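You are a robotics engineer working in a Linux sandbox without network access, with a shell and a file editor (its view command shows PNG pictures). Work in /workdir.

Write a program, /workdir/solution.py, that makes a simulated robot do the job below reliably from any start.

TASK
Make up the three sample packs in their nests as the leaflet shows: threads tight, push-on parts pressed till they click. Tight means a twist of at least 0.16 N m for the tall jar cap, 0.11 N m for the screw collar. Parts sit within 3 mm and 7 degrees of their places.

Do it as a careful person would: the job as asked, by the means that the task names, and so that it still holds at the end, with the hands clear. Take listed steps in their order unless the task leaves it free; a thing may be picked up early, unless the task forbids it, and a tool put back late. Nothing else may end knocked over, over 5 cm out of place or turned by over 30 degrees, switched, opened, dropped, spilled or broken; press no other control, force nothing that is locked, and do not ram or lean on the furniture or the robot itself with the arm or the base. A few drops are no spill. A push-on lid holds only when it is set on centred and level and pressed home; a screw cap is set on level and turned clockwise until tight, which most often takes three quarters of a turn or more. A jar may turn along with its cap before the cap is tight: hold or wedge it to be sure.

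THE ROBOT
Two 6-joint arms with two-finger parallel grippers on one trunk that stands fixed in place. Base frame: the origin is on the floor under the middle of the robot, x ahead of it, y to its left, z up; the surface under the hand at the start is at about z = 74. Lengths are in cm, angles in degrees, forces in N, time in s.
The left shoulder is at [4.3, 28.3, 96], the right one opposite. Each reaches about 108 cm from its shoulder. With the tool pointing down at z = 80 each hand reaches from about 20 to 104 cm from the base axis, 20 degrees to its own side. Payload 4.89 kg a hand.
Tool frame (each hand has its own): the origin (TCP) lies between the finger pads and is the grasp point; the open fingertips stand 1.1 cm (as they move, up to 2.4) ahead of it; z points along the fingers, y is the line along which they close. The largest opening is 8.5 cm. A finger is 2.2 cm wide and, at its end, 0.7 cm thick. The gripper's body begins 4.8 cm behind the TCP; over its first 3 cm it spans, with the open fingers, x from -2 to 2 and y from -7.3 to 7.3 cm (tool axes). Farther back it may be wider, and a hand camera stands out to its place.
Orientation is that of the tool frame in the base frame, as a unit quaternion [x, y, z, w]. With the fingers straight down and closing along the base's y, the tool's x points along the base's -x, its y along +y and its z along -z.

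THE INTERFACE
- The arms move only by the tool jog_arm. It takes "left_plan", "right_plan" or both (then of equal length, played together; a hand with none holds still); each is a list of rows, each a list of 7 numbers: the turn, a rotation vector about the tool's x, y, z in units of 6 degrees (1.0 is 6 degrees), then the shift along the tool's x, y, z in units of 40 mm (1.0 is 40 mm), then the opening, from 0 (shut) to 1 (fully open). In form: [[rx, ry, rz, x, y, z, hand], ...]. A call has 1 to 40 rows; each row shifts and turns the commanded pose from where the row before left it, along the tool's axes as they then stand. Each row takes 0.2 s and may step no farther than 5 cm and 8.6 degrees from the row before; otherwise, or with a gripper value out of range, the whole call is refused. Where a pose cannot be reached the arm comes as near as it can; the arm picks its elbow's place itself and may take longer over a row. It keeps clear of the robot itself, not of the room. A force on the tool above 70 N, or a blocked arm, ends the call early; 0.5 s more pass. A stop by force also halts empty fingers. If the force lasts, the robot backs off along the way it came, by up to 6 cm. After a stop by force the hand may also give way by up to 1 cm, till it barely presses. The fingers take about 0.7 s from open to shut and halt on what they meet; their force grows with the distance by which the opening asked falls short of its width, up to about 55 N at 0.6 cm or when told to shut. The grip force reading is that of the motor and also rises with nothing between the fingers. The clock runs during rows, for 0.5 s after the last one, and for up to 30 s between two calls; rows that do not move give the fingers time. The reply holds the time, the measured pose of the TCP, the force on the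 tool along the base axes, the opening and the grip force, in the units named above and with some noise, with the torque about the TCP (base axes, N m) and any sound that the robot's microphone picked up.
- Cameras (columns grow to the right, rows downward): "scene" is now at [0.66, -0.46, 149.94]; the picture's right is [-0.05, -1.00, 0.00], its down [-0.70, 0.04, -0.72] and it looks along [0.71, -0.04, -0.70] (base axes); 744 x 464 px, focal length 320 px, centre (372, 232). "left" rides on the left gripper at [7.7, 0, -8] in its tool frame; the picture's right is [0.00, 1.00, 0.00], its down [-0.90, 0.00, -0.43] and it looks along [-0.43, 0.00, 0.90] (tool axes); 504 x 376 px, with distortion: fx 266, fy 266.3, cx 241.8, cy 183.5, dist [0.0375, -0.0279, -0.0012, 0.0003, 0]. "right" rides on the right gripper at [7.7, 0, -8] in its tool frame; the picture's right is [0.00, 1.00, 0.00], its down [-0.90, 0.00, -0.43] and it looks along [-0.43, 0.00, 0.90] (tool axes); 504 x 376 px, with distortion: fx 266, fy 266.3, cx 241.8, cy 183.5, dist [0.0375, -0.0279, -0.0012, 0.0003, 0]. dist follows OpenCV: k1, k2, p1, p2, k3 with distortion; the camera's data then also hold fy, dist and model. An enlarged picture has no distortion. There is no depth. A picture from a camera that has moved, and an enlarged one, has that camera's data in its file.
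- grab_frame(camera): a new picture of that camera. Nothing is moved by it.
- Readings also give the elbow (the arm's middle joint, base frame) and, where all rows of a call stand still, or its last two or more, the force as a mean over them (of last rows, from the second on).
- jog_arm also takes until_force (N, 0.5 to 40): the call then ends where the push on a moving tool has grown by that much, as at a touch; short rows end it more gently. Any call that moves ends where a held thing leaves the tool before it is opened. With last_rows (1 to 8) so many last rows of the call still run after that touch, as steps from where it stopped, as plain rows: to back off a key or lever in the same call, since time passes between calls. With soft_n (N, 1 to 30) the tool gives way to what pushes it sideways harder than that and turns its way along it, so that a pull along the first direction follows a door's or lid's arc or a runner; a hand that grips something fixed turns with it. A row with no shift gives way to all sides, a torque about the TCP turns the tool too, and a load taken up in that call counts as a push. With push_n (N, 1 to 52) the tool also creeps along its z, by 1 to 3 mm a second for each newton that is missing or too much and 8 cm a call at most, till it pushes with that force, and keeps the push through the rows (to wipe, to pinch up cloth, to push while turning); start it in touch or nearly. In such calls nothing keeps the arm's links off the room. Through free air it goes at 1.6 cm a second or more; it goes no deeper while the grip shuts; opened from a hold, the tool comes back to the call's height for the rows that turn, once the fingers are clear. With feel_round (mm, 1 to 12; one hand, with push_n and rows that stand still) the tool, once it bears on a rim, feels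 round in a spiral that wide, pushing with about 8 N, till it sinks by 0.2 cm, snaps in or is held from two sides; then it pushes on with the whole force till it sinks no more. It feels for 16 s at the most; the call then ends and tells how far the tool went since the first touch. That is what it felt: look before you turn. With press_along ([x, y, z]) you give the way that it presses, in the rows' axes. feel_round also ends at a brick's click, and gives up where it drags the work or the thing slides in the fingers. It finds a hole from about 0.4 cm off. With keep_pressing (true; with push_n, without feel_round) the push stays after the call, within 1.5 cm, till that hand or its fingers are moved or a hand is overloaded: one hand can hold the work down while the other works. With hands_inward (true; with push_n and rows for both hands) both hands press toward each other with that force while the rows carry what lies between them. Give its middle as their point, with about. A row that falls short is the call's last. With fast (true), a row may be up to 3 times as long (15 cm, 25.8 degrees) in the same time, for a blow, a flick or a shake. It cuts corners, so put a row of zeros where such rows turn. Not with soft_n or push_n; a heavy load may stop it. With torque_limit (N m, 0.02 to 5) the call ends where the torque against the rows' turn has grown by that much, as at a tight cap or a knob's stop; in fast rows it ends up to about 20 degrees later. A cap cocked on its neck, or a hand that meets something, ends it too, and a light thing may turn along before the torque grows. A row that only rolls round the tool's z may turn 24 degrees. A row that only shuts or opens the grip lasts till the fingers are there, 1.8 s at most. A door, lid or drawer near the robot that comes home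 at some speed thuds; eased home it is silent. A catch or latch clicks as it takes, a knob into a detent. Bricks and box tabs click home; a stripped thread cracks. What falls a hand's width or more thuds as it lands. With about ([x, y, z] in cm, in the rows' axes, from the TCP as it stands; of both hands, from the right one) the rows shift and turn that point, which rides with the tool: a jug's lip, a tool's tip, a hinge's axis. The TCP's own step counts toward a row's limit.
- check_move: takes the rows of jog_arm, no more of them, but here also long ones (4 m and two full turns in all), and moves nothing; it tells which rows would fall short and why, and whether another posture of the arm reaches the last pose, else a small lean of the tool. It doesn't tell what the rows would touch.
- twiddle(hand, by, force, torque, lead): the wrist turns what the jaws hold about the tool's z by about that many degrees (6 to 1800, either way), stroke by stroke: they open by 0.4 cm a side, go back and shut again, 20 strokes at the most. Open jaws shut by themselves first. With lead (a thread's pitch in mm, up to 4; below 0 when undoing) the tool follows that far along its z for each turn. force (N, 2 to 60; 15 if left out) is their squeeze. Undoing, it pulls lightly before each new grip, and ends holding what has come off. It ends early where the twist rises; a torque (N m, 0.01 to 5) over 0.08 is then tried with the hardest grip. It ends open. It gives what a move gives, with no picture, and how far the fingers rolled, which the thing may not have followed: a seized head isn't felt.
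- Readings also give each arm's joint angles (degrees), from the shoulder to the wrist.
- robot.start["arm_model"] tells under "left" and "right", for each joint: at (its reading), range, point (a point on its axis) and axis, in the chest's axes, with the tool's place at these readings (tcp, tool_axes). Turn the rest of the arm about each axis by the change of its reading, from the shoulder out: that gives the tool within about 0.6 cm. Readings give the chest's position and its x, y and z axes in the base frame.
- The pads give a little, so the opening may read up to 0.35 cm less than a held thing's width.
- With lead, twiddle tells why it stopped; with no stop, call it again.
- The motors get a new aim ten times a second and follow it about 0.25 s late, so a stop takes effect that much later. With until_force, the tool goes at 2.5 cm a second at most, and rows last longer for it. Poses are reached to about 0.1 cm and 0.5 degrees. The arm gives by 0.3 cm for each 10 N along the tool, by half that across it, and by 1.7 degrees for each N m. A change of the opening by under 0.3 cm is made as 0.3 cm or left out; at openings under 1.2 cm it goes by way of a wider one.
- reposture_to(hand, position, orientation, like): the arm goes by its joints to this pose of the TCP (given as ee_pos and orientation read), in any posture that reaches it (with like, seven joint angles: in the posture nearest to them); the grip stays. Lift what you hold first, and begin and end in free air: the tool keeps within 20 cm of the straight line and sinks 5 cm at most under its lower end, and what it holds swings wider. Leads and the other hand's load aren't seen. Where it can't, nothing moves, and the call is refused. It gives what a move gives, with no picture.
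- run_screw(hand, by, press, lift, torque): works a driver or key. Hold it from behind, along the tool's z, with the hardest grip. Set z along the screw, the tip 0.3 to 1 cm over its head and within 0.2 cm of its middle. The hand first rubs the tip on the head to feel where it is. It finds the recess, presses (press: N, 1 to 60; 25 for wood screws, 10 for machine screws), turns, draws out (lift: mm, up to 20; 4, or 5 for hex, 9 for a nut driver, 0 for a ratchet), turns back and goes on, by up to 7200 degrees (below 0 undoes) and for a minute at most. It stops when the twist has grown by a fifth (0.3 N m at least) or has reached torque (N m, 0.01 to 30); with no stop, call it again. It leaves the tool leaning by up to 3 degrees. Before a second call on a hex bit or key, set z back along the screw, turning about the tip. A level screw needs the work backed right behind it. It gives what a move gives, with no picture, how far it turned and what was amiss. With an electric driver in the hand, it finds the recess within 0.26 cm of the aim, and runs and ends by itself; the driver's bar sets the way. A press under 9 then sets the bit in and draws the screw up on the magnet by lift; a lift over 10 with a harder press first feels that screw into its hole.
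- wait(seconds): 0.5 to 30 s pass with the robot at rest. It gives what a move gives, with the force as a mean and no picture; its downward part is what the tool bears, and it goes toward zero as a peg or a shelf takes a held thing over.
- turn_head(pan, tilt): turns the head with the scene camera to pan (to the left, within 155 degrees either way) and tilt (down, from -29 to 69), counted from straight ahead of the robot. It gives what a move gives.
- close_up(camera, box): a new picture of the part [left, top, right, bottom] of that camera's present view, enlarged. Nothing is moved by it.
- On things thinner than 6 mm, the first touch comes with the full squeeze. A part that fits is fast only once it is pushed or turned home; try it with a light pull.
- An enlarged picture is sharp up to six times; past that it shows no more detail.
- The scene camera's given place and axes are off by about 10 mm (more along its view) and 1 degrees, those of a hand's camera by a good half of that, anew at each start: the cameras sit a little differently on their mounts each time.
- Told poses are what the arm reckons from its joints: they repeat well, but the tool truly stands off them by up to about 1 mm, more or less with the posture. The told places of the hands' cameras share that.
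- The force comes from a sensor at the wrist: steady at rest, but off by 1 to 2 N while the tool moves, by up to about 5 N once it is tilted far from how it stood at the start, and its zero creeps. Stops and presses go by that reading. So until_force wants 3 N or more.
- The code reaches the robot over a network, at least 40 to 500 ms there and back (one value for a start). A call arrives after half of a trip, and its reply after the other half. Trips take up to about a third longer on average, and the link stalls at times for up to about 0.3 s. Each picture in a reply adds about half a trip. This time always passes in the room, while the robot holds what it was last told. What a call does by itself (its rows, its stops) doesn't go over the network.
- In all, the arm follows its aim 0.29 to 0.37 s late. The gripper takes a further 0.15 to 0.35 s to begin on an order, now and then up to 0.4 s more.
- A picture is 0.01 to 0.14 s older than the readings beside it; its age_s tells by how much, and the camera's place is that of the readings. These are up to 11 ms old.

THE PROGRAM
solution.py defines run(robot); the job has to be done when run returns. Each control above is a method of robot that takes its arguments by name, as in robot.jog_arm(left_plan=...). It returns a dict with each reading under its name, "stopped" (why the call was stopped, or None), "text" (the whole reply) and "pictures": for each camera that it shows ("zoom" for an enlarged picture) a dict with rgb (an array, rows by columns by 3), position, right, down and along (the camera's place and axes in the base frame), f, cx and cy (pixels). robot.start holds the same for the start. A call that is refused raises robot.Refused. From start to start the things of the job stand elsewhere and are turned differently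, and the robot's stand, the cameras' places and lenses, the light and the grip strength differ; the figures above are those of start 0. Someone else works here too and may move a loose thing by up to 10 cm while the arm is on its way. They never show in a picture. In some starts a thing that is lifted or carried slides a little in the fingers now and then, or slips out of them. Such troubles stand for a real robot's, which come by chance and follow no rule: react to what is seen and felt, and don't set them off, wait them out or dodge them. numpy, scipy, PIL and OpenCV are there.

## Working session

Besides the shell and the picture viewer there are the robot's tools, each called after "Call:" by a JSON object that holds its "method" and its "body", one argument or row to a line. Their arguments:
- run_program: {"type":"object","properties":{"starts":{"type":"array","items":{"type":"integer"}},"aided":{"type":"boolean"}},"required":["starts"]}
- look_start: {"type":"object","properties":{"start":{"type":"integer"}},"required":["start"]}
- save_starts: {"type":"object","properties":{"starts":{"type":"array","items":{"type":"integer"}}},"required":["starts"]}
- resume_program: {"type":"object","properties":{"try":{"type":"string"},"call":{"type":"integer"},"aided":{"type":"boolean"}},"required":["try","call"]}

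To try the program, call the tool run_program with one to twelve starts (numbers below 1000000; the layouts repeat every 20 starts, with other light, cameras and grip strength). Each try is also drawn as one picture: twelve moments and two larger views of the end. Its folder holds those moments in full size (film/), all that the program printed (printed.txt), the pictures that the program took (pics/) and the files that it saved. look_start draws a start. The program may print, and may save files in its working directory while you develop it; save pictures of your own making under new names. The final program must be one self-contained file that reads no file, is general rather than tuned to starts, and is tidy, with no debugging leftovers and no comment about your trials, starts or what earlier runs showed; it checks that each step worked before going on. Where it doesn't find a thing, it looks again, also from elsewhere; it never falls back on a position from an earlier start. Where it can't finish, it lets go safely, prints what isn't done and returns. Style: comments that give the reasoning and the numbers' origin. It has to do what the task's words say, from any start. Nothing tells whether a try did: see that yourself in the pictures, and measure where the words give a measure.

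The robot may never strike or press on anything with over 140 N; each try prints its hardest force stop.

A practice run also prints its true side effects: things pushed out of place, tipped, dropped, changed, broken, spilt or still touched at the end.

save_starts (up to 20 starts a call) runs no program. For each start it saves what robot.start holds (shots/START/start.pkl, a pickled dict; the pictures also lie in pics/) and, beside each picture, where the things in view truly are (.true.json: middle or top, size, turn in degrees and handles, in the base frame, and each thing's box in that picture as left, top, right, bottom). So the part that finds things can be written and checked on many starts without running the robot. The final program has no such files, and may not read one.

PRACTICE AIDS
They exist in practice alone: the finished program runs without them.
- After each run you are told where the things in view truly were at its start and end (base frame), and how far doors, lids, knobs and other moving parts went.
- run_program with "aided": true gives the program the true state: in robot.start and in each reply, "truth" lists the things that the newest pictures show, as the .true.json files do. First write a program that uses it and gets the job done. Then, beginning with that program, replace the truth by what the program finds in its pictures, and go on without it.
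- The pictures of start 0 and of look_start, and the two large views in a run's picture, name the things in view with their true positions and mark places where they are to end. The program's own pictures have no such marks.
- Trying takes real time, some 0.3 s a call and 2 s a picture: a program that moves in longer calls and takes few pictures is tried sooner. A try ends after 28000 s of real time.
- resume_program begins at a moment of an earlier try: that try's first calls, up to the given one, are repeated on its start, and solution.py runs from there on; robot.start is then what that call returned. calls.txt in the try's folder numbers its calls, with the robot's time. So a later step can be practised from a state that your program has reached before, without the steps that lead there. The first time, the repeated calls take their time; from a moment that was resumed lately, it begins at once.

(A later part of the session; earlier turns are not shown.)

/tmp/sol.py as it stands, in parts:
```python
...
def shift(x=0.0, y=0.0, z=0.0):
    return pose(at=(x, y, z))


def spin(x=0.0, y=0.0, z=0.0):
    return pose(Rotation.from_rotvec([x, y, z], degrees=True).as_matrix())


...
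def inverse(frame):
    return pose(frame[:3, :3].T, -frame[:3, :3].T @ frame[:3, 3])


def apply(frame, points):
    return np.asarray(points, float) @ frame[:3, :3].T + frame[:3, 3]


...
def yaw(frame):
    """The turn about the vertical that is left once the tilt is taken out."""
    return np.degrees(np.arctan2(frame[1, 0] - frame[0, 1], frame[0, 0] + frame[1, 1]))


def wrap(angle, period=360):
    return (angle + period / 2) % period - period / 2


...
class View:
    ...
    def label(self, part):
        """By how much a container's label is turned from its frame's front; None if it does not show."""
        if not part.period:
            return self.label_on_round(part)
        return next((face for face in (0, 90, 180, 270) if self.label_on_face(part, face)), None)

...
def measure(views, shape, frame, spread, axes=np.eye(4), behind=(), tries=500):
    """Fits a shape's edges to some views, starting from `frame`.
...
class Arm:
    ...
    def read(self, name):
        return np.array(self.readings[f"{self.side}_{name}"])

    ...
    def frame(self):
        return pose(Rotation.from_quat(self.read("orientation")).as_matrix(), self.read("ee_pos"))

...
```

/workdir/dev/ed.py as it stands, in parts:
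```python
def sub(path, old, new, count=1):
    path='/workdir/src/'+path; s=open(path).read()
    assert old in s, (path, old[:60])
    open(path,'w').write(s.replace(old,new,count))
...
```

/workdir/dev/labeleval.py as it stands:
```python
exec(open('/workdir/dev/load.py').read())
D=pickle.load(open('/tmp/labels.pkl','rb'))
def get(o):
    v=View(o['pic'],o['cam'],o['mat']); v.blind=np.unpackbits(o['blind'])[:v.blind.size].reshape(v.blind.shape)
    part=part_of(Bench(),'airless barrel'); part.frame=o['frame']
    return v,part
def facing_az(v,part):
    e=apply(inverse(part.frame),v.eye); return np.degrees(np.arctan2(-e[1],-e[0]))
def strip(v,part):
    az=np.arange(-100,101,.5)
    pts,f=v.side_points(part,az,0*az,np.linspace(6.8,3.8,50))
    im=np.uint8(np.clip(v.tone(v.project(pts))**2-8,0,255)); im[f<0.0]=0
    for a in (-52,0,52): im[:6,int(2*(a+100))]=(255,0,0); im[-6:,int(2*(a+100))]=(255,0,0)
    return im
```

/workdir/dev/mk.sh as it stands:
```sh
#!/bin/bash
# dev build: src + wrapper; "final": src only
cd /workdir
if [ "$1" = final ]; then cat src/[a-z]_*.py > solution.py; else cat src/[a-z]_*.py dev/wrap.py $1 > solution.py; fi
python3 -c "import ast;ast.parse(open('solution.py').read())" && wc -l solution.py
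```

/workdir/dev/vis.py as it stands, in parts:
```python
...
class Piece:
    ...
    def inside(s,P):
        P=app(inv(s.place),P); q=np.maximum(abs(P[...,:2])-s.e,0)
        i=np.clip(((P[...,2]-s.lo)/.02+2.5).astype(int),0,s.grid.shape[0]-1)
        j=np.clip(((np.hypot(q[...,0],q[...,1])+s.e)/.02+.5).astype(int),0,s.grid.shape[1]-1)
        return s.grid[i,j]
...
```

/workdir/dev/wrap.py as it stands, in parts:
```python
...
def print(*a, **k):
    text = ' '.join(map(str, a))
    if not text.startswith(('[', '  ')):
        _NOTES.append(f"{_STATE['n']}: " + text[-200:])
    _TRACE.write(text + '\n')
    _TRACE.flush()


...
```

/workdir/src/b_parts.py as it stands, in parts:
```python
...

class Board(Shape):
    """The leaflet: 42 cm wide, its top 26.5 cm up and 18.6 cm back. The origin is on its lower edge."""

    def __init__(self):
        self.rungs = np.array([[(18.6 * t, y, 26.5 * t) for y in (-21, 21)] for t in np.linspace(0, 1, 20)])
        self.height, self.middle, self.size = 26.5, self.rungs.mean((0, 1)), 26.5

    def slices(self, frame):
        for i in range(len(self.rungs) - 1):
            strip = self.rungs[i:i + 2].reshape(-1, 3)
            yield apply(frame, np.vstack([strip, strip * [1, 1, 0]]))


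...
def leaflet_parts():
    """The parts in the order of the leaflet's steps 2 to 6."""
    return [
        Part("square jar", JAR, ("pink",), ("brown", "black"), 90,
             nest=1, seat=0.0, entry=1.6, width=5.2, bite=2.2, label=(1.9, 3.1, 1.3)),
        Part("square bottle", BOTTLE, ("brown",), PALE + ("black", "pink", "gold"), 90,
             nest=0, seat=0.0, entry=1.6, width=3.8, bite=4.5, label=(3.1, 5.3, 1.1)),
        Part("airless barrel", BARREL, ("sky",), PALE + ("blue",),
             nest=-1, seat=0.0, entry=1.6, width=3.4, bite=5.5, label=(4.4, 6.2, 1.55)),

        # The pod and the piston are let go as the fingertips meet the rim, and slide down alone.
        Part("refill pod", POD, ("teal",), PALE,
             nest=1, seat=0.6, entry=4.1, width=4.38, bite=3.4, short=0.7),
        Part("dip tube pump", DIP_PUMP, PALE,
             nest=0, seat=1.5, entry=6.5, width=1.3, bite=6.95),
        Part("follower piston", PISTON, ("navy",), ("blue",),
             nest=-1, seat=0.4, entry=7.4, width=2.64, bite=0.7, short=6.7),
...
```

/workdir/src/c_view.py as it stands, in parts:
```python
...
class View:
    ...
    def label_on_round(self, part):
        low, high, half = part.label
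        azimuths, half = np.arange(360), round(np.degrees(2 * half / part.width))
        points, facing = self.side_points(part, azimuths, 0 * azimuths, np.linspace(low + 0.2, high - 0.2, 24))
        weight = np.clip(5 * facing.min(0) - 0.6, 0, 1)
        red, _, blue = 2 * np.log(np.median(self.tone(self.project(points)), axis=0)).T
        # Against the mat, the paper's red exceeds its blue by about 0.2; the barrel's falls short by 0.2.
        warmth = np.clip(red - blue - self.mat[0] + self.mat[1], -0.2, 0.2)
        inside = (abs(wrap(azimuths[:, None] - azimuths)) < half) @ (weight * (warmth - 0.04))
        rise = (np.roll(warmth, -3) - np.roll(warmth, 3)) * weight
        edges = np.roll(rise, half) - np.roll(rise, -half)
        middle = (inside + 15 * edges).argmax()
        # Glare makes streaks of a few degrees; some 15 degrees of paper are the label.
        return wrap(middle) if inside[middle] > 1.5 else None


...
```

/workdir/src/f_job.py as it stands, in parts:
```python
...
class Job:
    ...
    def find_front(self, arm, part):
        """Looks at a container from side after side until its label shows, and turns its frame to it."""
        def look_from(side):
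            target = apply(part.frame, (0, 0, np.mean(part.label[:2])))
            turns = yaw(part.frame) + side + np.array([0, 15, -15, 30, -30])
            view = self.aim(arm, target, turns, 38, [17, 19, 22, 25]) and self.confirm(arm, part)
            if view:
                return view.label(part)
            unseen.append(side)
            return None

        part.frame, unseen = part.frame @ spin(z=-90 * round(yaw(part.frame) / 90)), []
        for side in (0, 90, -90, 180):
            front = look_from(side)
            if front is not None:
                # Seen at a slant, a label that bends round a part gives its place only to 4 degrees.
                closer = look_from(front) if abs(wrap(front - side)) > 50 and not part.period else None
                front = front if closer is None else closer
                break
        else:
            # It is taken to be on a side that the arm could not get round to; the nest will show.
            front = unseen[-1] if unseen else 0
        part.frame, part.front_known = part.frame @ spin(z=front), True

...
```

View /tmp/a.png

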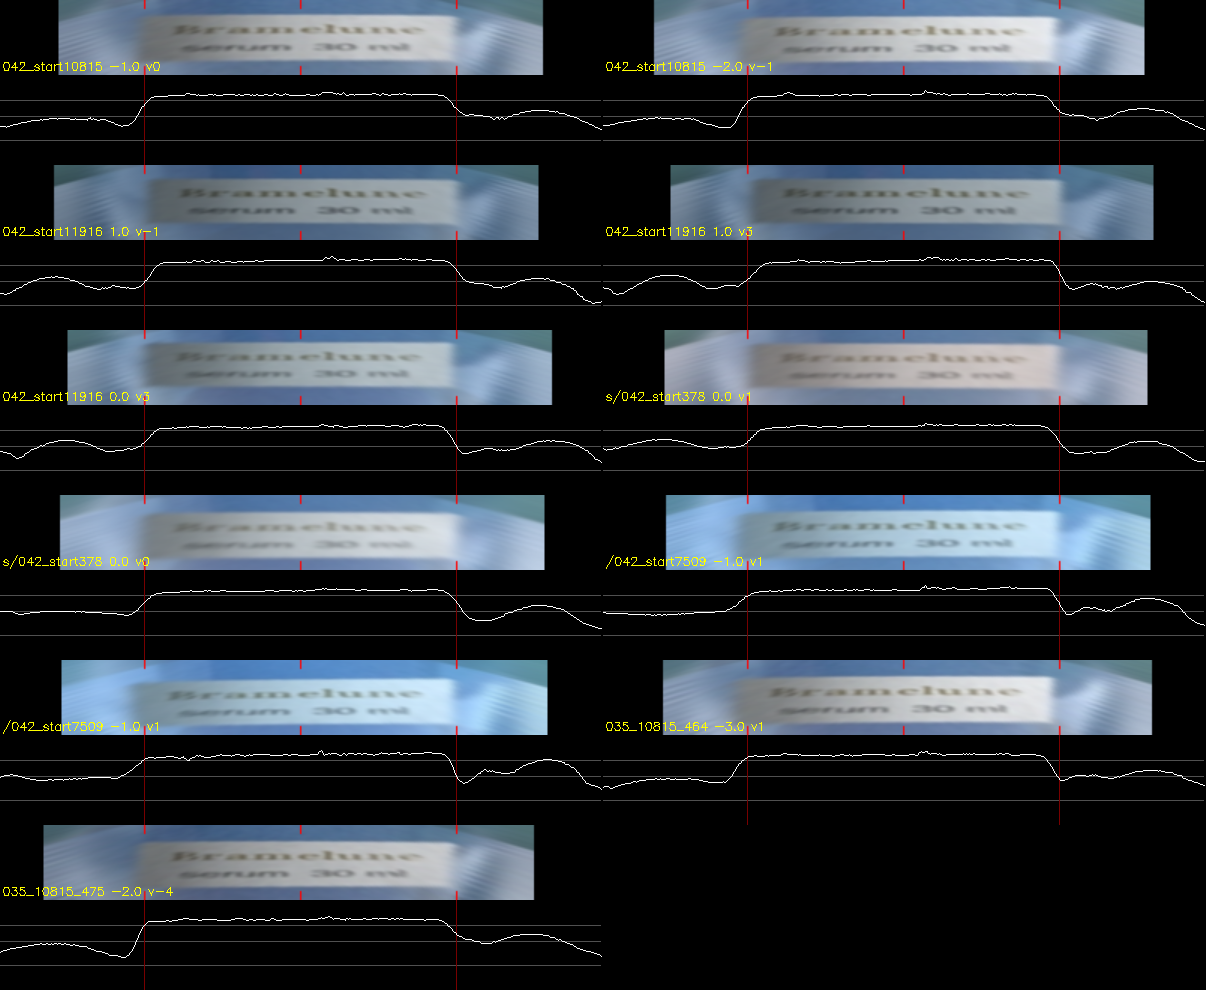

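```bash
cd /workdir; export OPENBLAS_NUM_THREADS=1; cat > /tmp/band.py <<'E'
exec(open('/workdir/dev/labeleval.py').read())
class Band:
    def __init__(self, radius, low, high, half):
        arc, side = np.linspace(-half + 4, half - 4, 20), np.linspace(low + 0.15, high - 0.15, 10)
        places = [(a, z) for z in (low, high) for a in arc] + [(a, z) for a in (-half, half) for z in side]
        self.out = np.array([apply(spin(z=a), (-1, 0, 0)) for a, _ in places])
        self.points = radius * self.out + [(0, 0, z) for _, z in places]
        self.tangents = np.vstack([np.cross([0, 0, 1], self.out[:40]), [(0, 0, 1)] * 20])
        self.middle = np.array([0, 0, (low + high) / 2])
    def edges(self, frame, eye, faint):
        rays = apply(inverse(frame), eye) - self.points
        seen = (rays * self.out).sum(1) > 0.2 * np.linalg.norm(rays, axis=1)
        return apply(frame, self.points[seen]), self.tangents[seen] @ frame[:3, :3].T
VS=[]
for o in D:
    v,part=get(o); l=v.label(part)
    if l is not None: VS.append((o,v,part,l,facing_az(v,part)))
def run(dims,spread=(.04,.04,.04,0,0,3),show=False):
    band=Band(*dims); out=[]
    for o,v,part,l,a in VS:
        mid=apply(part.frame,band.middle)
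        start=shift(*mid)@spin(z=yaw(part.frame)+l)@shift(*-band.middle)
        f,s=measure([v],band,start,spread)
        out.append((o['seat'],a,l,wrap(yaw(f)-yaw(part.frame)),s,*(apply(f,band.middle)-mid)))
    return np.array(out,float)
E
python3 - <<'E'
exec(open('/tmp/band.py').read())
print(len(VS))
for dims in [(1.7,4.4,6.2,52),(1.72,4.4,6.2,52),(1.7,4.45,6.2,52),(1.7,4.4,6.15,52),(1.7,4.35,6.2,52),(1.7,4.4,6.25,52),(1.7,4.4,6.2,51),(1.7,4.4,6.2,53)]:
    A=run(dims); s=A[:,0]>0; fr=abs(A[:,1])<30
    print(dims,'seat',A[s&fr,3].mean().round(2),A[s&fr,3].std().round(2),abs(A[s&fr,3]).max().round(1),'share',A[s&fr,4].mean().round(3),'move',A[s&fr,5:].mean(0),'| side',A[~fr,3].std().round(2),abs(A[~fr,3]).max().round(1),(A[~fr,3]*np.sign(A[~fr,1])).mean().round(2),'old',A[s&fr,2].std().round(2),A[~fr,2].std().round(2),abs(A[~fr,2]).max())
E
```

```text
126
(1.7, 4.4, 6.2, 52) seat -0.22 0.65 2.1 share 0.98 move [-0.014  0.011  0.006] | side 1.9 3.4 -1.84 old 1.22 1.75 4.0
(1.72, 4.4, 6.2, 52) seat -0.2 0.79 2.6 share 0.979 move [0.007 0.011 0.008] | side 2.05 3.3 -2.08 old 1.22 1.75 4.0
(1.7, 4.45, 6.2, 52) seat -0.14 0.84 2.0 share 0.779 move [-0.015  0.011  0.002] | side 1.88 3.2 -1.88 old 1.22 1.75 4.0
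(1.7, 4.4, 6.15, 52) seat -0.39 0.85 2.1 share 0.708 move [-0.004  0.008  0.009] | side 2.03 3.6 -2.03 old 1.22 1.75 4.0
(1.7, 4.35, 6.2, 52) seat -0.2 0.57 2.0 share 0.981 move [0.    0.011 0.005] | side 1.97 3.8 -1.91 old 1.22 1.75 4.0
(1.7, 4.4, 6.25, 52) seat -0.21 0.59 2.1 share 0.983 move [-0.02   0.011 -0.014] | side 1.79 3.3 -1.76 old 1.22 1.75 4.0
(1.7, 4.4, 6.2, 51) seat -0.17 0.96 2.4 share 0.918 move [-0.016  0.011  0.009] | side 1.21 2.6 -0.97 old 1.22 1.75 4.0
(1.7, 4.4, 6.2, 53) seat -0.2 0.81 2.7 share 0.973 move [-0.007  0.011 -0.002] | side 2.67 4.2 -2.72 old 1.22 1.75 4.0
```

```bash
cd /workdir; export OPENBLAS_NUM_THREADS=1; python3 - <<'E'
exec(open('/tmp/band.py').read())
def rep(dims,spread=(.04,.04,.04,0,0,3)):
    A=run(dims,spread); s=A[:,0]>0; fr=abs(A[:,1])<30
    print(dims,spread[0],'seat',A[s&fr,3].mean().round(2),A[s&fr,3].std().round(2),abs(A[s&fr,3]).max().round(1),'share',A[s&fr,4].mean().round(3),'move',A[s&fr,5:].mean(0),'| side',A[~fr,3].std().round(2),abs(A[~fr,3]).max().round(1),(A[~fr,3]*np.sign(A[~fr,1])).mean().round(2),'| mat front',A[~s&fr,3].std().round(2))
    return A
for dims in [(1.72,4.38,6.22,50),(1.74,4.38,6.22,50),(1.76,4.38,6.22,50),(1.73,4.38,6.22,50.5)]:
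    rep(dims)
A=rep((1.74,4.38,6.22,50),(.1,.1,.1,0,0,3))
for (o,*_),a in zip(VS,A):
    if abs(a[3])>1.3 or '10815' in o['run']: print(o['run'],a)
E
```

```text
(1.72, 4.38, 6.22, 50) 0.04 seat -0.03 0.96 2.4 share 0.916 move [0.002 0.012 0.009] | side 0.71 1.8 -0.24 | mat front 0.71
(1.74, 4.38, 6.22, 50) 0.04 seat -0.1 0.56 1.8 share 0.986 move [0.018 0.013 0.016] | side 0.69 1.6 -0.49 | mat front 0.31
(1.76, 4.38, 6.22, 50) 0.04 seat -0.06 0.67 2.2 share 0.984 move [0.039 0.014 0.018] | side 0.79 1.5 -0.72 | mat front 0.55
(1.73, 4.38, 6.22, 50.5) 0.04 seat -0.13 0.55 1.8 share 0.986 move [0.011 0.013 0.012] | side 0.96 2.1 -0.82 | mat front 0.33
(1.74, 4.38, 6.22, 50) 0.1 seat 0.0 0.49 1.7 share 0.988 move [0.013 0.015 0.025] | side 0.85 2.5 -0.47 | mat front 0.31
uns/022_start3 [ 0.    90.773 -4.    -2.476  1.     0.006 -0.045 -0.   ]
ns/024_start23 [ 0.    91.109 -3.    -1.623  0.941  0.011 -0.043  0.003]
ns/024_start23 [ 0.    72.429 -2.    -1.417  0.8    0.019 -0.04   0.007]
ns/025_start43 [ 0.    91.222 -3.    -1.567  1.     0.009 -0.04   0.   ]
ns/029_start69 [ 0.    87.064 -3.    -2.01   0.611  0.008 -0.049  0.   ]
042_start10815 [ 0.    64.952 -2.    -0.637  0.893 -0.015 -0.043  0.023]
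042_start10815 [ 0.    -2.138  0.     0.606  1.    -0.058 -0.035  0.001]
042_start10815 [ 0.    44.738 -2.    -0.461  0.972  0.051 -0.006  0.021]
042_start10815 [ 1.     0.036 -1.    -0.251  0.967 -0.004  0.02   0.045]
042_start10815 [ 1.    -1.377 -2.    -0.753  0.983 -0.01   0.024  0.005]
035_10815_464 [ 1.     1.075 -3.    -1.666  0.95  -0.039  0.025  0.014]
035_10815_475 [ 1.    -4.079 -2.    -1.148  0.95  -0.016  0.025  0.005]
```

```bash
cd /workdir; export OPENBLAS_NUM_THREADS=1; python3 - <<'E'
exec(open('dev/ed.py').read())
sub('b_parts.py','''class Board(Shape):
''','''class Band:
    """The outline of a paper label that bends round a part, 0.4 mm proud of it."""

    def __init__(self, part):
        (low, high, half), radius = part.label, part.width / 2 + 0.04
        end = np.degrees(half / radius)
        arcs = list(product(np.linspace(4 - end, end - 4, 20), (low, high)))
        ends = list(product((-end, end), np.linspace(low + 0.15, high - 0.15, 10)))
        self.out = np.array([apply(spin(z=azimuth), (-1, 0, 0)) for azimuth, _ in arcs + ends])
        self.points = radius * self.out + [(0, 0, z) for _, z in arcs + ends]
        self.tangents = np.vstack([np.cross([0, 0, 1], self.out[:len(arcs)]), [(0, 0, 1)] * len(ends)])
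        self.middle = np.array([0, 0, (low + high) / 2])

    def edges(self, frame, eye, faint):
        rays = apply(inverse(frame), eye) - self.points
        seen = (rays * self.out).sum(1) > 0.2 * np.linalg.norm(rays, axis=1)
        return apply(frame, self.points[seen]), self.tangents[seen] @ frame[:3, :3].T


class Board(Shape):
''')
sub('b_parts.py','label=(4.4, 6.2, 1.55)','label=(4.38, 6.22, 1.52)')
sub('c_view.py','''        return wrap(middle) if inside[middle] > 1.5 else None
''','''        if inside[middle] < 1.5:
            return None
        # Half a millimetre of error in the clear barrel's place makes 3 degrees, so the paper's own edges decide.
        band = Band(part)
        upright = shift(*apply(part.frame, band.middle) - band.middle) @ spin(z=yaw(part.frame) + middle)
        frame, share = measure([self], band, upright, [0.06, 0.06, 0.06, 0, 0, 3])
        return wrap(yaw(frame) - yaw(part.frame) if share > 0.55 else middle)
''')
sub('f_job.py','''                # Seen at a slant, a label that bends round a part gives its place only to 4 degrees.
''','''                # Seen at a slant, a label that bends round a part shows only one of its ends.
''')
E
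awk 'length>120{print FILENAME": "FNR}' src/*.py
python3 - <<'E'
exec(open('/workdir/dev/labeleval.py').read())
A=[]
for o in D:
    v,part=get(o); l=v.label(part); a=facing_az(v,part)
    A.append((o['seat'],a,np.nan if l is None else l))
A=np.array(A,float); ok=np.isfinite(A[:,2]); print(ok.sum(), 'unseen facing', np.sort(abs(A[~ok,1])).round()[:8], 'seen facing max',abs(A[ok,1]).max())
for name,m in (('front',abs(A[:,1])<30),('side',abs(A[:,1])>=30)): e=A[ok&m,2]; print(name,len(e),e.mean().round(2),e.std().round(2),np.sort(abs(e))[-4:])
E
```

```text
126 unseen facing [ 96.  98. 106. 107. 107. 109. 114. 115.] seen facing max 91.22222662124729
front 92 0.09 0.47 [0.907 0.932 1.354 1.58 ]
side 34 -0.07 0.62 [1.04  1.106 1.177 1.7  ]
```

```bash
cd /workdir; dev/mk.sh
```

```text
2091 solution.py
```

Call:
{"method": "run_program", "body": {
  "starts": [36,322,387,20004,20006,306,20003,330],
  "aided": true
}}

```text
start 36: the program ran to its end; ended at 766 s after 408 calls; force stops 0; side effects: none; picture: runs/043_start36/film.png
truly, at the start (base frame, cm): square jar middle [63.1, -3.9, 76.3], turned 18.0 degrees; refill pod middle [90.9, 19.8, 76.2], turned 122.0 degrees; sealing disc middle [55.5, 17.3, 75.0], turned -51.0 degrees; square bottle middle [66.5, -42.9, 78.0], turned 96.0 degrees; dip tube pump middle [79.9, -23.6, 79.2], turned -106.0 degrees; airless barrel middle [84.0, -8.6, 77.9], turned 163.0 degrees; follower piston middle [80.0, -30.6, 74.8], turned -59.0 degrees; tall jar cap middle [64.8, 29.9, 75.5], turned -176.0 degrees; screw collar middle [63.5, -27.0, 74.9], turned 174.0 degrees; spout head middle [60.0, -11.4, 75.0], turned -162.0 degrees; airless pump middle [62.8, -17.1, 75.8], turned 164.0 degrees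; airless actuator middle [97.0, 35.8, 74.8], turned 97.0 degrees; blue overcap middle [76.9, 21.4, 75.5], turned -27.0 degrees; dip tube stand middle [79.9, -23.6, 77.6], turned -106.0 degrees
truly, at the end (base frame, cm): square jar middle [73.5, 9.6, 77.7], turned -92.0 degrees; refill pod middle [73.5, 9.6, 78.2], turned 121.0 degrees; sealing disc middle [73.5, 9.6, 80.8], turned -68.0 degrees; square bottle middle [73.5, 1.0, 79.4], turned -92.0 degrees; dip tube pump middle [73.6, 1.0, 81.4], turned -91.0 degrees; airless barrel middle [73.5, -7.6, 79.3], turned -90.0 degrees; follower piston middle [73.5, -7.6, 76.6], turned -51.0 degrees; tall jar cap middle [73.5, 9.6, 80.7], turned -16.0 degrees; screw collar middle [73.5, 1.0, 83.0], turned -161.0 degrees; spout head middle [72.7, 1.0, 86.0], turned -88.0 degrees; airless pump middle [73.5, -7.6, 84.1], turned 179.0 degrees; blue overcap middle [73.5, -7.6, 85.8], turned -57.0 degrees
278: trying again: the tall jar cap is not where it was
408: all three packs are made up

start 322: the program ran to its end; ended at 1030 s after 477 calls; force stops 0; side effects: none; picture: runs/043_start322/film.png
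truly, at the start (base frame, cm): square jar middle [52.3, 42.1, 76.3], turned -100.0 degrees; refill pod middle [83.6, 45.2, 76.2], turned 175.0 degrees; sealing disc middle [63.1, 16.7, 75.0], turned 114.0 degrees; square bottle middle [70.5, -15.5, 78.0], turned 174.0 degrees; dip tube pump middle [81.9, -22.9, 79.2], turned -85.0 degrees; airless barrel middle [74.2, -41.8, 77.9], turned -127.0 degrees; follower piston middle [52.2, -5.7, 74.8], turned -21.0 degrees; tall jar cap middle [71.0, 45.7, 75.5], turned 64.0 degrees; screw collar middle [69.8, -35.0, 74.9], turned -115.0 degrees; spout head middle [61.2, -4.5, 75.0], turned 18.0 degrees; airless pump middle [86.2, -33.5, 75.8], turned -3.0 degrees; airless actuator middle [65.8, 32.6, 74.8], turned 79.0 degrees; blue overcap middle [80.8, 57.2, 75.5], turned -36.0 degrees; dip tube stand middle [81.9, -22.9, 77.6], turned -85.0 degrees
truly, at the end (base frame, cm): square jar middle [73.5, 14.6, 77.7], turned -92.0 degrees; refill pod middle [73.5, 14.6, 78.2], turned 155.0 degrees; sealing disc middle [73.5, 14.6, 80.8], turned 113.0 degrees; square bottle middle [73.5, 6.0, 79.4], turned -92.0 degrees; dip tube pump middle [73.5, 5.9, 81.4], turned -58.0 degrees; airless barrel middle [73.5, -2.6, 79.3], turned -91.0 degrees; tall jar cap middle [73.5, 14.6, 80.7], turned -137.0 degrees; screw collar middle [73.5, 6.0, 83.0], turned -79.0 degrees; spout head middle [72.7, 5.9, 86.0], turned -91.0 degrees; airless pump middle [73.5, -2.6, 84.1], turned 26.0 degrees; airless actuator middle [73.5, -2.6, 85.9], turned 48.0 degrees; blue overcap middle [73.5, -2.6, 85.8], turned -82.0 degrees
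93: trying again: the airless barrel has slipped
127: trying again: the refill pod is not where it was
383: trying again: the spout head has slipped
477: all three packs are made up

start 387: the program ran to its end; ended at 768 s after 419 calls; force stops 0; side effects: none; picture: runs/043_start387/film.png
truly, at the start (base frame, cm): square jar middle [54.8, -0.9, 76.3], turned 152.0 degrees; refill pod middle [73.3, 24.0, 76.2], turned 155.0 degrees; sealing disc middle [83.6, 31.3, 75.0], turned 153.0 degrees; square bottle middle [51.2, -29.0, 78.0], turned -177.0 degrees; dip tube pump middle [70.3, -20.7, 79.2], turned -70.0 degrees; airless barrel middle [94.6, -31.0, 77.9], turned 127.0 degrees; follower piston middle [84.0, -45.6, 74.8], turned 55.0 degrees; tall jar cap middle [83.4, 42.7, 75.5], turned -178.0 degrees; screw collar middle [77.6, -18.6, 74.9], turned 40.0 degrees; spout head middle [81.0, -8.5, 75.0], turned 55.0 degrees; airless pump middle [55.9, -10.2, 75.8], turned -160.0 degrees; airless actuator middle [76.6, 6.2, 74.8], turned -126.0 degrees; blue overcap middle [61.2, 34.6, 75.5], turned -69.0 degrees; dip tube stand middle [70.3, -20.7, 77.6], turned -70.0 degrees; approved bin middle [98.2, -53.0, 77.7], turned -92.0 degrees
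truly, at the end (base frame, cm): square jar middle [68.5, 9.6, 77.7], turned -92.0 degrees; refill pod middle [68.5, 9.6, 78.2], turned 138.0 degrees; sealing disc middle [68.5, 9.5, 80.8], turned 137.0 degrees; square bottle middle [68.5, 1.0, 79.4], turned -91.0 degrees; dip tube pump middle [68.5, 1.1, 81.4], turned -57.0 degrees; airless barrel middle [68.5, -7.6, 79.3], turned -91.0 degrees; tall jar cap middle [68.5, 9.6, 80.7], turned -19.0 degrees; screw collar middle [68.5, 1.0, 83.0], turned 64.0 degrees; spout head middle [67.7, 1.0, 86.0], turned -89.0 degrees; airless pump middle [68.5, -7.6, 84.1], turned -160.0 degrees; airless actuator middle [68.5, -7.6, 85.9], turned -141.0 degrees; blue overcap middle [68.5, -7.6, 85.8], turned -98.0 degrees
419: all three packs are made up

start 20004: the program ran to its end; ended at 702 s after 396 calls; force stops 0; side effects: none; picture: runs/043_start20004/film.png
truly, at the start (base frame, cm): square jar middle [70.6, 26.1, 76.3], turned -109.0 degrees; refill pod middle [74.9, 11.3, 76.2], turned -89.0 degrees; sealing disc middle [81.8, 30.0, 75.0], turned 102.0 degrees; square bottle middle [64.4, -56.3, 78.0], turned -147.0 degrees; dip tube pump middle [82.5, -40.1, 79.2], turned -109.0 degrees; airless barrel middle [51.3, -45.2, 77.9], turned 150.0 degrees; follower piston middle [73.3, -28.8, 74.8], turned -138.0 degrees; tall jar cap middle [54.8, -4.1, 75.5], turned 19.0 degrees; screw collar middle [75.5, -10.7, 74.9], turned 159.0 degrees; spout head middle [73.5, -35.6, 75.0], turned -164.0 degrees; airless pump middle [58.2, -20.7, 75.8], turned 61.0 degrees; airless actuator middle [61.0, 35.1, 74.8], turned 56.0 degrees; blue overcap middle [48.8, 11.6, 75.5], turned -14.0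 degrees; leaflet middle [92.6, -10.8, 87.3], turned -95.0 degrees; dip tube stand middle [82.5, -40.1, 77.6], turned -109.0 degrees
truly, at the end (base frame, cm): square jar middle [68.5, -0.4, 77.7], turned -92.0 degrees; refill pod middle [68.5, -0.4, 78.2], turned -105.0 degrees; sealing disc middle [68.5, -0.4, 80.8], turned 86.0 degrees; square bottle middle [68.5, -9.0, 79.4], turned -92.0 degrees; dip tube pump middle [68.5, -9.0, 81.4], turned -95.0 degrees; airless barrel middle [68.5, -17.7, 79.3], turned -90.0 degrees; follower piston middle [68.6, -17.6, 76.6], turned -118.0 degrees; tall jar cap middle [68.5, -0.4, 80.7], turned -155.0 degrees; screw collar middle [68.5, -9.0, 83.0], turned 164.0 degrees; spout head middle [67.6, -9.0, 86.0], turned -89.0 degrees; airless pump middle [68.5, -17.7, 84.1], turned 61.0 degrees; airless actuator middle [68.5, -17.7, 85.9], turned 11.0 degrees; blue overcap middle [68.5, -17.7, 85.8], turned -29.0 degrees
163: trying again: the sealing disc is not where it was
396: all three packs are made up

start 20006: the program ran to its end; ended at 697 s after 391 calls; force stops 0; side effects: none; picture: runs/043_start20006/film.png
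truly, at the start (base frame, cm): square jar middle [60.5, 26.8, 76.3], turned -36.0 degrees; refill pod middle [64.4, 14.1, 76.2], turned -43.0 degrees; sealing disc middle [76.1, 31.0, 75.0], turned 163.0 degrees; square bottle middle [62.2, -29.8, 78.0], turned -127.0 degrees; dip tube pump middle [70.7, -38.1, 79.2], turned -84.0 degrees; airless barrel middle [53.3, -49.6, 77.9], turned -82.0 degrees; follower piston middle [56.4, -44.1, 74.8], turned 30.0 degrees; tall jar cap middle [46.9, 10.7, 75.5], turned -88.0 degrees; screw collar middle [69.9, -20.8, 74.9], turned 121.0 degrees; spout head middle [69.6, -14.7, 75.0], turned 118.0 degrees; airless pump middle [52.9, -38.4, 75.8], turned -89.0 degrees; airless actuator middle [73.4, 22.0, 74.8], turned 174.0 degrees; blue overcap middle [43.3, -11.1, 75.5], turned -136.0 degrees; dip tube stand middle [70.7, -38.1, 77.6], turned -84.0 degrees; leaflet middle [85.9, -10.4, 87.3], turned -84.0 degrees; approved bin middle [88.2, -63.0, 77.7], turned -92.0 degrees
truly, at the end (base frame, cm): square jar middle [58.5, -0.4, 77.7], turned -92.0 degrees; refill pod middle [58.5, -0.4, 78.2], turned -59.0 degrees; sealing disc middle [58.5, -0.4, 80.8], turned 134.0 degrees; square bottle middle [58.5, -9.0, 79.4], turned -91.0 degrees; dip tube pump middle [58.5, -8.9, 81.4], turned -55.0 degrees; airless barrel middle [58.5, -17.6, 79.3], turned -91.0 degrees; tall jar cap middle [58.5, -0.4, 80.7], turned 83.0 degrees; screw collar middle [58.5, -9.0, 83.0], turned 143.0 degrees; spout head middle [57.7, -9.0, 86.0], turned -89.0 degrees; airless pump middle [58.5, -17.6, 84.1], turned -75.0 degrees; airless actuator middle [58.5, -17.6, 85.9], turned 143.0 degrees; blue overcap middle [58.5, -17.6, 85.8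], turned -136.0 degrees
157: trying again: the sealing disc is not where it was
391: all three packs are made up

start 306: the program ran to its end; ended at 801 s after 413 calls; force stops 0; side effects: none; picture: runs/043_start306/film.png
truly, at the start (base frame, cm): square jar middle [60.5, 26.8, 76.3], turned -36.0 degrees; refill pod middle [64.4, 14.1, 76.2], turned -43.0 degrees; sealing disc middle [76.1, 31.0, 75.0], turned 163.0 degrees; square bottle middle [62.2, -29.8, 78.0], turned -127.0 degrees; dip tube pump middle [70.7, -38.1, 79.2], turned -84.0 degrees; airless barrel middle [53.3, -49.6, 77.9], turned -82.0 degrees; follower piston middle [56.4, -44.1, 74.8], turned 30.0 degrees; tall jar cap middle [46.9, 10.7, 75.5], turned -88.0 degrees; screw collar middle [69.9, -20.8, 74.9], turned 121.0 degrees; spout head middle [69.6, -14.7, 75.0], turned 118.0 degrees; airless pump middle [52.9, -38.4, 75.8], turned -89.0 degrees; airless actuator middle [73.4, 22.0, 74.8], turned 174.0 degrees; blue overcap middle [43.3, -11.1, 75.5], turned -136.0 degrees; dip tube stand middle [70.7, -38.1, 77.6], turned -84.0 degrees; approved bin middle [88.2, -63.0, 77.7], turned -92.0 degrees
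truly, at the end (base frame, cm): square jar middle [58.5, -0.4, 77.7], turned -92.0 degrees; refill pod middle [58.5, -0.4, 78.2], turned -57.0 degrees; sealing disc middle [58.5, -0.4, 80.8], turned 132.0 degrees; square bottle middle [58.5, -9.0, 79.4], turned -92.0 degrees; dip tube pump middle [58.4, -9.0, 81.4], turned -58.0 degrees; airless barrel middle [58.5, -17.6, 79.3], turned -92.0 degrees; tall jar cap middle [58.5, -0.4, 80.7], turned 86.0 degrees; screw collar middle [58.5, -9.0, 83.0], turned 142.0 degrees; spout head middle [57.6, -9.0, 86.0], turned -89.0 degrees; airless pump middle [58.5, -17.6, 84.1], turned -76.0 degrees; airless actuator middle [58.5, -17.6, 85.9], turned 138.0 degrees; blue overcap middle [58.5, -17.6, 85.8], turned -136.0 degrees
141: trying again: the follower piston has slipped
413: all three packs are made up

start 20003: the program ran to its end; ended at 844 s after 422 calls; force stops 0; side effects: none; picture: runs/043_start20003/film.png
truly, at the start (base frame, cm): square jar middle [87.8, 27.8, 76.3], turned 150.0 degrees; refill pod middle [53.3, -7.5, 76.2], turned 10.0 degrees; sealing disc middle [75.6, 15.4, 75.0], turned -35.0 degrees; square bottle middle [54.8, -35.7, 78.0], turned 40.0 degrees; dip tube pump middle [78.0, -39.9, 79.2], turned -51.0 degrees; airless barrel middle [87.6, -33.1, 77.9], turned 179.0 degrees; follower piston middle [87.7, -55.8, 74.8], turned -163.0 degrees; tall jar cap middle [62.6, 33.6, 75.5], turned -24.0 degrees; screw collar middle [64.5, -8.3, 74.9], turned -172.0 degrees; spout head middle [64.6, -1.9, 75.0], turned 11.0 degrees; airless pump middle [81.0, -48.5, 75.8], turned 60.0 degrees; airless actuator middle [59.4, -5.3, 74.8], turned -73.0 degrees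; blue overcap middle [80.9, -12.4, 75.5], turned -177.0 degrees; dip tube stand middle [78.0, -39.9, 77.6], turned -51.0 degrees
truly, at the end (base frame, cm): square jar middle [73.5, -0.4, 77.7], turned -92.0 degrees; refill pod middle [73.5, -0.4, 78.2], turned 6.0 degrees; sealing disc middle [73.5, -0.4, 80.8], turned -50.0 degrees; square bottle middle [73.5, -9.0, 79.4], turned -91.0 degrees; airless barrel middle [73.5, -17.6, 79.3], turned -91.0 degrees; tall jar cap middle [73.5, -0.4, 80.7], turned 135.0 degrees; screw collar middle [73.5, -9.0, 83.0], turned 180.0 degrees; spout head middle [72.7, -9.0, 86.0], turned -91.0 degrees; airless pump middle [73.5, -17.6, 84.1], turned 89.0 degrees; airless actuator middle [73.5, -17.6, 85.9], turned -87.0 degrees; blue overcap middle [73.5, -17.6, 85.8], turned -177.0 degrees
142: trying again: the follower piston has slipped
171: trying again: the sealing disc is not where it was
422: all three packs are made up

start 330: the program ran to its end; ended at 811 s after 407 calls; force stops 0; side effects: none; picture: runs/043_start330/film.png
truly, at the start (base frame, cm): square jar middle [73.7, -11.4, 76.3], turned -16.0 degrees; refill pod middle [48.0, -18.7, 76.2], turned 168.0 degrees; sealing disc middle [50.0, 1.3, 75.0], turned 146.0 degrees; square bottle middle [58.1, -55.8, 78.0], turned -42.0 degrees; dip tube pump middle [75.3, -35.1, 79.2], turned -93.0 degrees; airless barrel middle [75.3, -52.0, 77.9], turned -37.0 degrees; follower piston middle [54.4, -26.4, 74.8], turned 84.0 degrees; tall jar cap middle [64.7, 32.8, 75.5], turned -129.0 degrees; screw collar middle [62.5, -31.5, 74.9], turned 7.0 degrees; spout head middle [55.4, -17.0, 75.0], turned 96.0 degrees; airless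 pump middle [40.7, -40.7, 75.8], turned 16.0 degrees; airless actuator middle [73.4, -4.1, 74.8], turned 26.0 degrees; blue overcap middle [77.3, 24.6, 75.5], turned 133.0 degrees; dip tube stand middle [75.3, -35.1, 77.6], turned -93.0 degrees
truly, at the end (base frame, cm): square jar middle [63.5, -0.4, 77.7], turned -92.0 degrees; refill pod middle [63.5, -0.4, 78.2], turned -177.0 degrees; sealing disc middle [63.5, -0.4, 80.8], turned 145.0 degrees; square bottle middle [63.5, -9.0, 79.4], turned -92.0 degrees; dip tube pump middle [63.5, -9.0, 81.4], turned -79.0 degrees; airless barrel middle [63.5, -17.6, 79.3], turned -89.0 degrees; follower piston middle [63.5, -17.6, 76.6], turned 88.0 degrees; tall jar cap middle [63.5, -0.4, 80.7], turned 29.0 degrees; screw collar middle [63.5, -9.0, 83.0], turned 29.0 degrees; spout head middle [62.7, -9.0, 86.0], turned -89.0 degrees; airless pump middle [63.5, -17.6, 84.1], turned 75.0 degrees; airless actuator middle [63.5, -17.6, 85.9], turned 26.0 degrees; blue overcap middle [63.5, -17.6, 85.8], turned 100.0 degrees
250: trying again: the fingers did not shut on the airless pump
407: all three packs are made up
```

```bash
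cd /workdir; grep -n -B7 -A6 'did not shut' runs/043_start330/trace.txt | cut -c1-200; echo; grep -n -B3 -A14 'spout head has slipped' runs/043_start322/trace.txt | cut -c1-200 | grep -v measure; for r in 36 322 20004 20006 20003; do grep -h -B4 -A3 'not where it was' runs/043_start$r/trace.txt | cut -c1-150 | grep 'look_round\|study'; done
```

```text
189-[ 240  464.2] fit -> screw collar fitted=True
190-[ 240  464.2] fit =========== airless pump
191-[ 242  468.8]     measure -> share 0.86 moved [ 0.03  0.01 -0.01] [ 0. -0. -0.]
192-[ 242  468.8]   look_round -> True airless pump at [ 40.65 -40.73  75.84] yaw -0 tilt 0 ERR [-0.05 -0.03  0.04] yaw -106 truetilt 0
193-[ 242  468.8]   plan -> right final=True pick yaw -15 slant 0 put yaw 15 slant 0 tilt 0 open 5.0 goal [ 63.46 -17.63  82.2 ]
194-[ 244  473.9]     measure -> share 0.87 moved [ 0.01  0.03 -0.  ] [0. 0. 0.]
195-[ 246  477.9]     jog 7 {'until_force': 8} z 77.47 F [-0.8, 0.1, 0.5] Tz 0.04 gap 5.04  
196:trying again: the fingers did not shut on the airless pump
197-[ 259  506.5]     study -> True airless pump at [ 31.75 -39.06  75.85] yaw -2 tilt 0 ERR [-0.05 -0.06  0.05] yaw -119 truetilt 0
198-[ 259  506.5]   look_round -> True airless pump at [ 31.75 -39.06  75.85] yaw -2 tilt 0 ERR [-0.05 -0.06  0.05] yaw -119 truetilt 0
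199-[ 259  506.5]   plan -> right final=False pick yaw -47 slant 15 put yaw -15 slant 15 tilt 0 open 5.0 goal [ 57. -33.  74.]
200-[ 261  527.7]     measure -> share 0.77 moved [ 0.02  0.   -0.05] [0. 0. 0.]
201-[ 263  532.2]     jog 9 {'until_force': 8} z 76.88 F [0.0, 1.2, -0.6] Tz 0.05 gap 5.04  
202-[ 264  534.3]   take -> airless pump at [ 31.77 -39.06  75.8 ] yaw -2 tilt 0 ERR [-0.03 -0.06 -0.1 ] yaw -119 truetilt 0 gap 3.41 hold [ -0.46   0.02   2.91   5.72 -14.62 -44.66]

263-[ 380  784.4]     jog 5 {'until_force': 8} z 76.94 F [0.6, 0.4, 0.2] Tz 0.02 gap 3.48  
264-[ 382  787.4]   take -> spout head at [61.21 -4.51 74.99] yaw 108 tilt 0 ERR [ 0.01 -0.01 -0.01] yaw -0 truetilt 0 gap 1.88 hold [ 0.05 -0.01  2.88  0.23  0.12 14.64]
265-[ 383  789.9]   jog 21 {} z 83.1 F [0.3, -0.1, -0.6] Tz 0.03 gap 0.0 stopped in row 9 (right hand): the held thing left the tool; the comma 
266:trying again: the spout head has slipped
267-[ 394  818.7]     study -> True spout head at [60.58  0.52 74.76] yaw -3 tilt 90 ERR [ 0.08  0.02 -0.04] yaw 79 truetilt 90
268-[ 394  818.7]   look_round -> True spout head at [60.58  0.52 74.76] yaw -3 tilt 90 ERR [ 0.08  0.02 -0.04] yaw 79 truetilt 90
269-[ 394  818.7]   plan -> right final=False pick yaw 7 slant 30 put yaw 25 slant 51 tilt 80 open 3.6 goal [57.49  8.15 76.34]
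271-[ 399  851.9]     jog 5 {'until_force': 8} z 77.02 F [0.2, 0.7, 1.0] Tz 0.05 gap 3.64  
272-[ 403  857.4]   take -> spout head at [60.54  0.5  74.88] yaw -1 tilt 87 ERR [ 0.04 -0.    0.08] yaw 76 truetilt 89 gap 2.0 hold [ -0.34  -1.     2.29  85.98 -31.08  31.65]
273-[ 403  857.4]   set_down [57.49  8.15 76.34] tilt 80
276-[ 405  862.9]     check_hold -> True spout head at [56.79  9.1  77.62] yaw -60 tilt 80 ERR [-0.21 -0.1   0.02] yaw 2 truetilt 81 hold [-0.3  -0.96  2.23]
277-[ 407  867.1]     jog 10 {'until_force': 4} z 77.82 F [0.4, 1.2, 1.0] Tz -0.01 gap 2.0 stopped in row 8 (right hand): the force on the tool changed by as muc 
278-[ 418  897.0]     study -> True spout head at [58.36  7.24 75.  ] yaw -63 tilt 0 ERR [0.06 0.04 0.  ] yaw -0 truetilt 0
279-[ 418  897.0]   look_round -> True spout head at [58.36  7.24 75.  ] yaw -63 tilt 0 ERR [0.06 0.04 0.  ] yaw -0 truetilt 0
280-[ 418  897.0]   plan -> left final=True pick yaw -78 slant 0 put yaw -15 slant 0 tilt 0 open 3.5 goal [73.53  5.96 85.  ]
[ 276  534.4]   look_round -> True tall jar cap at [64.85 29.96 75.51] yaw 0 tilt 0 ERR [0.05 0.06 0.01] yaw 86 truetilt 0
[ 281  543.4]   look_round -> True tall jar cap at [61.69 35.73 75.51] yaw -0 tilt 0 ERR [-0.01  0.03  0.01] yaw 85 truetilt 0
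[ 125  287.9]   look_round -> True refill pod at [83.61 45.21 76.21] yaw -0 tilt 0 ERR [0.01 0.01 0.01] yaw 95 truetilt 0
[ 130  297.8]   look_round -> True refill pod at [90.12 47.74 76.21] yaw 0 tilt 0 ERR [ 0.02 -0.06  0.01] yaw 95 truetilt 0
[ 161  323.4]   look_round -> True sealing disc at [81.88 30.   75.  ] yaw -0 tilt 0 ERR [ 0.08  0.   -0.  ] yaw 168 truetilt 0
[ 166  332.4]   look_round -> True sealing disc at [85.68 22.85 75.  ] yaw -0 tilt 0 ERR [ 0.08  0.05 -0.  ] yaw 169 truetilt 0
[ 155  296.8]   look_round -> True sealing disc at [76.05 31.03 75.  ] yaw -0 tilt 0 ERR [-0.05  0.03 -0.  ] yaw 107 truetilt 0
[ 160  306.3]   look_round -> True sealing disc at [81.3  28.26 75.  ] yaw -0 tilt 0 ERR [-0.    0.06  0.  ] yaw 104 truetilt 0
[ 169  371.1]   look_round -> True sealing disc at [75.59 15.36 75.02] yaw -0 tilt 0 ERR [-0.01 -0.04  0.02] yaw -55 truetilt 0
[ 174  381.5]   look_round -> True sealing disc at [82.57 10.84 75.01] yaw -0 tilt 0 ERR [-0.03  0.04  0.01] yaw -57 truetilt 0
```

```bash
cd /workdir; dev/mk.sh final; cp solution.py /tmp/final_v7.py; rm -rf /tmp/src_v7; cp -r src /tmp/src_v7; python3 -m pyflakes solution.py 2>&1 | head
```

```text
1928 solution.py
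python3.13: No module named pyflakes
```

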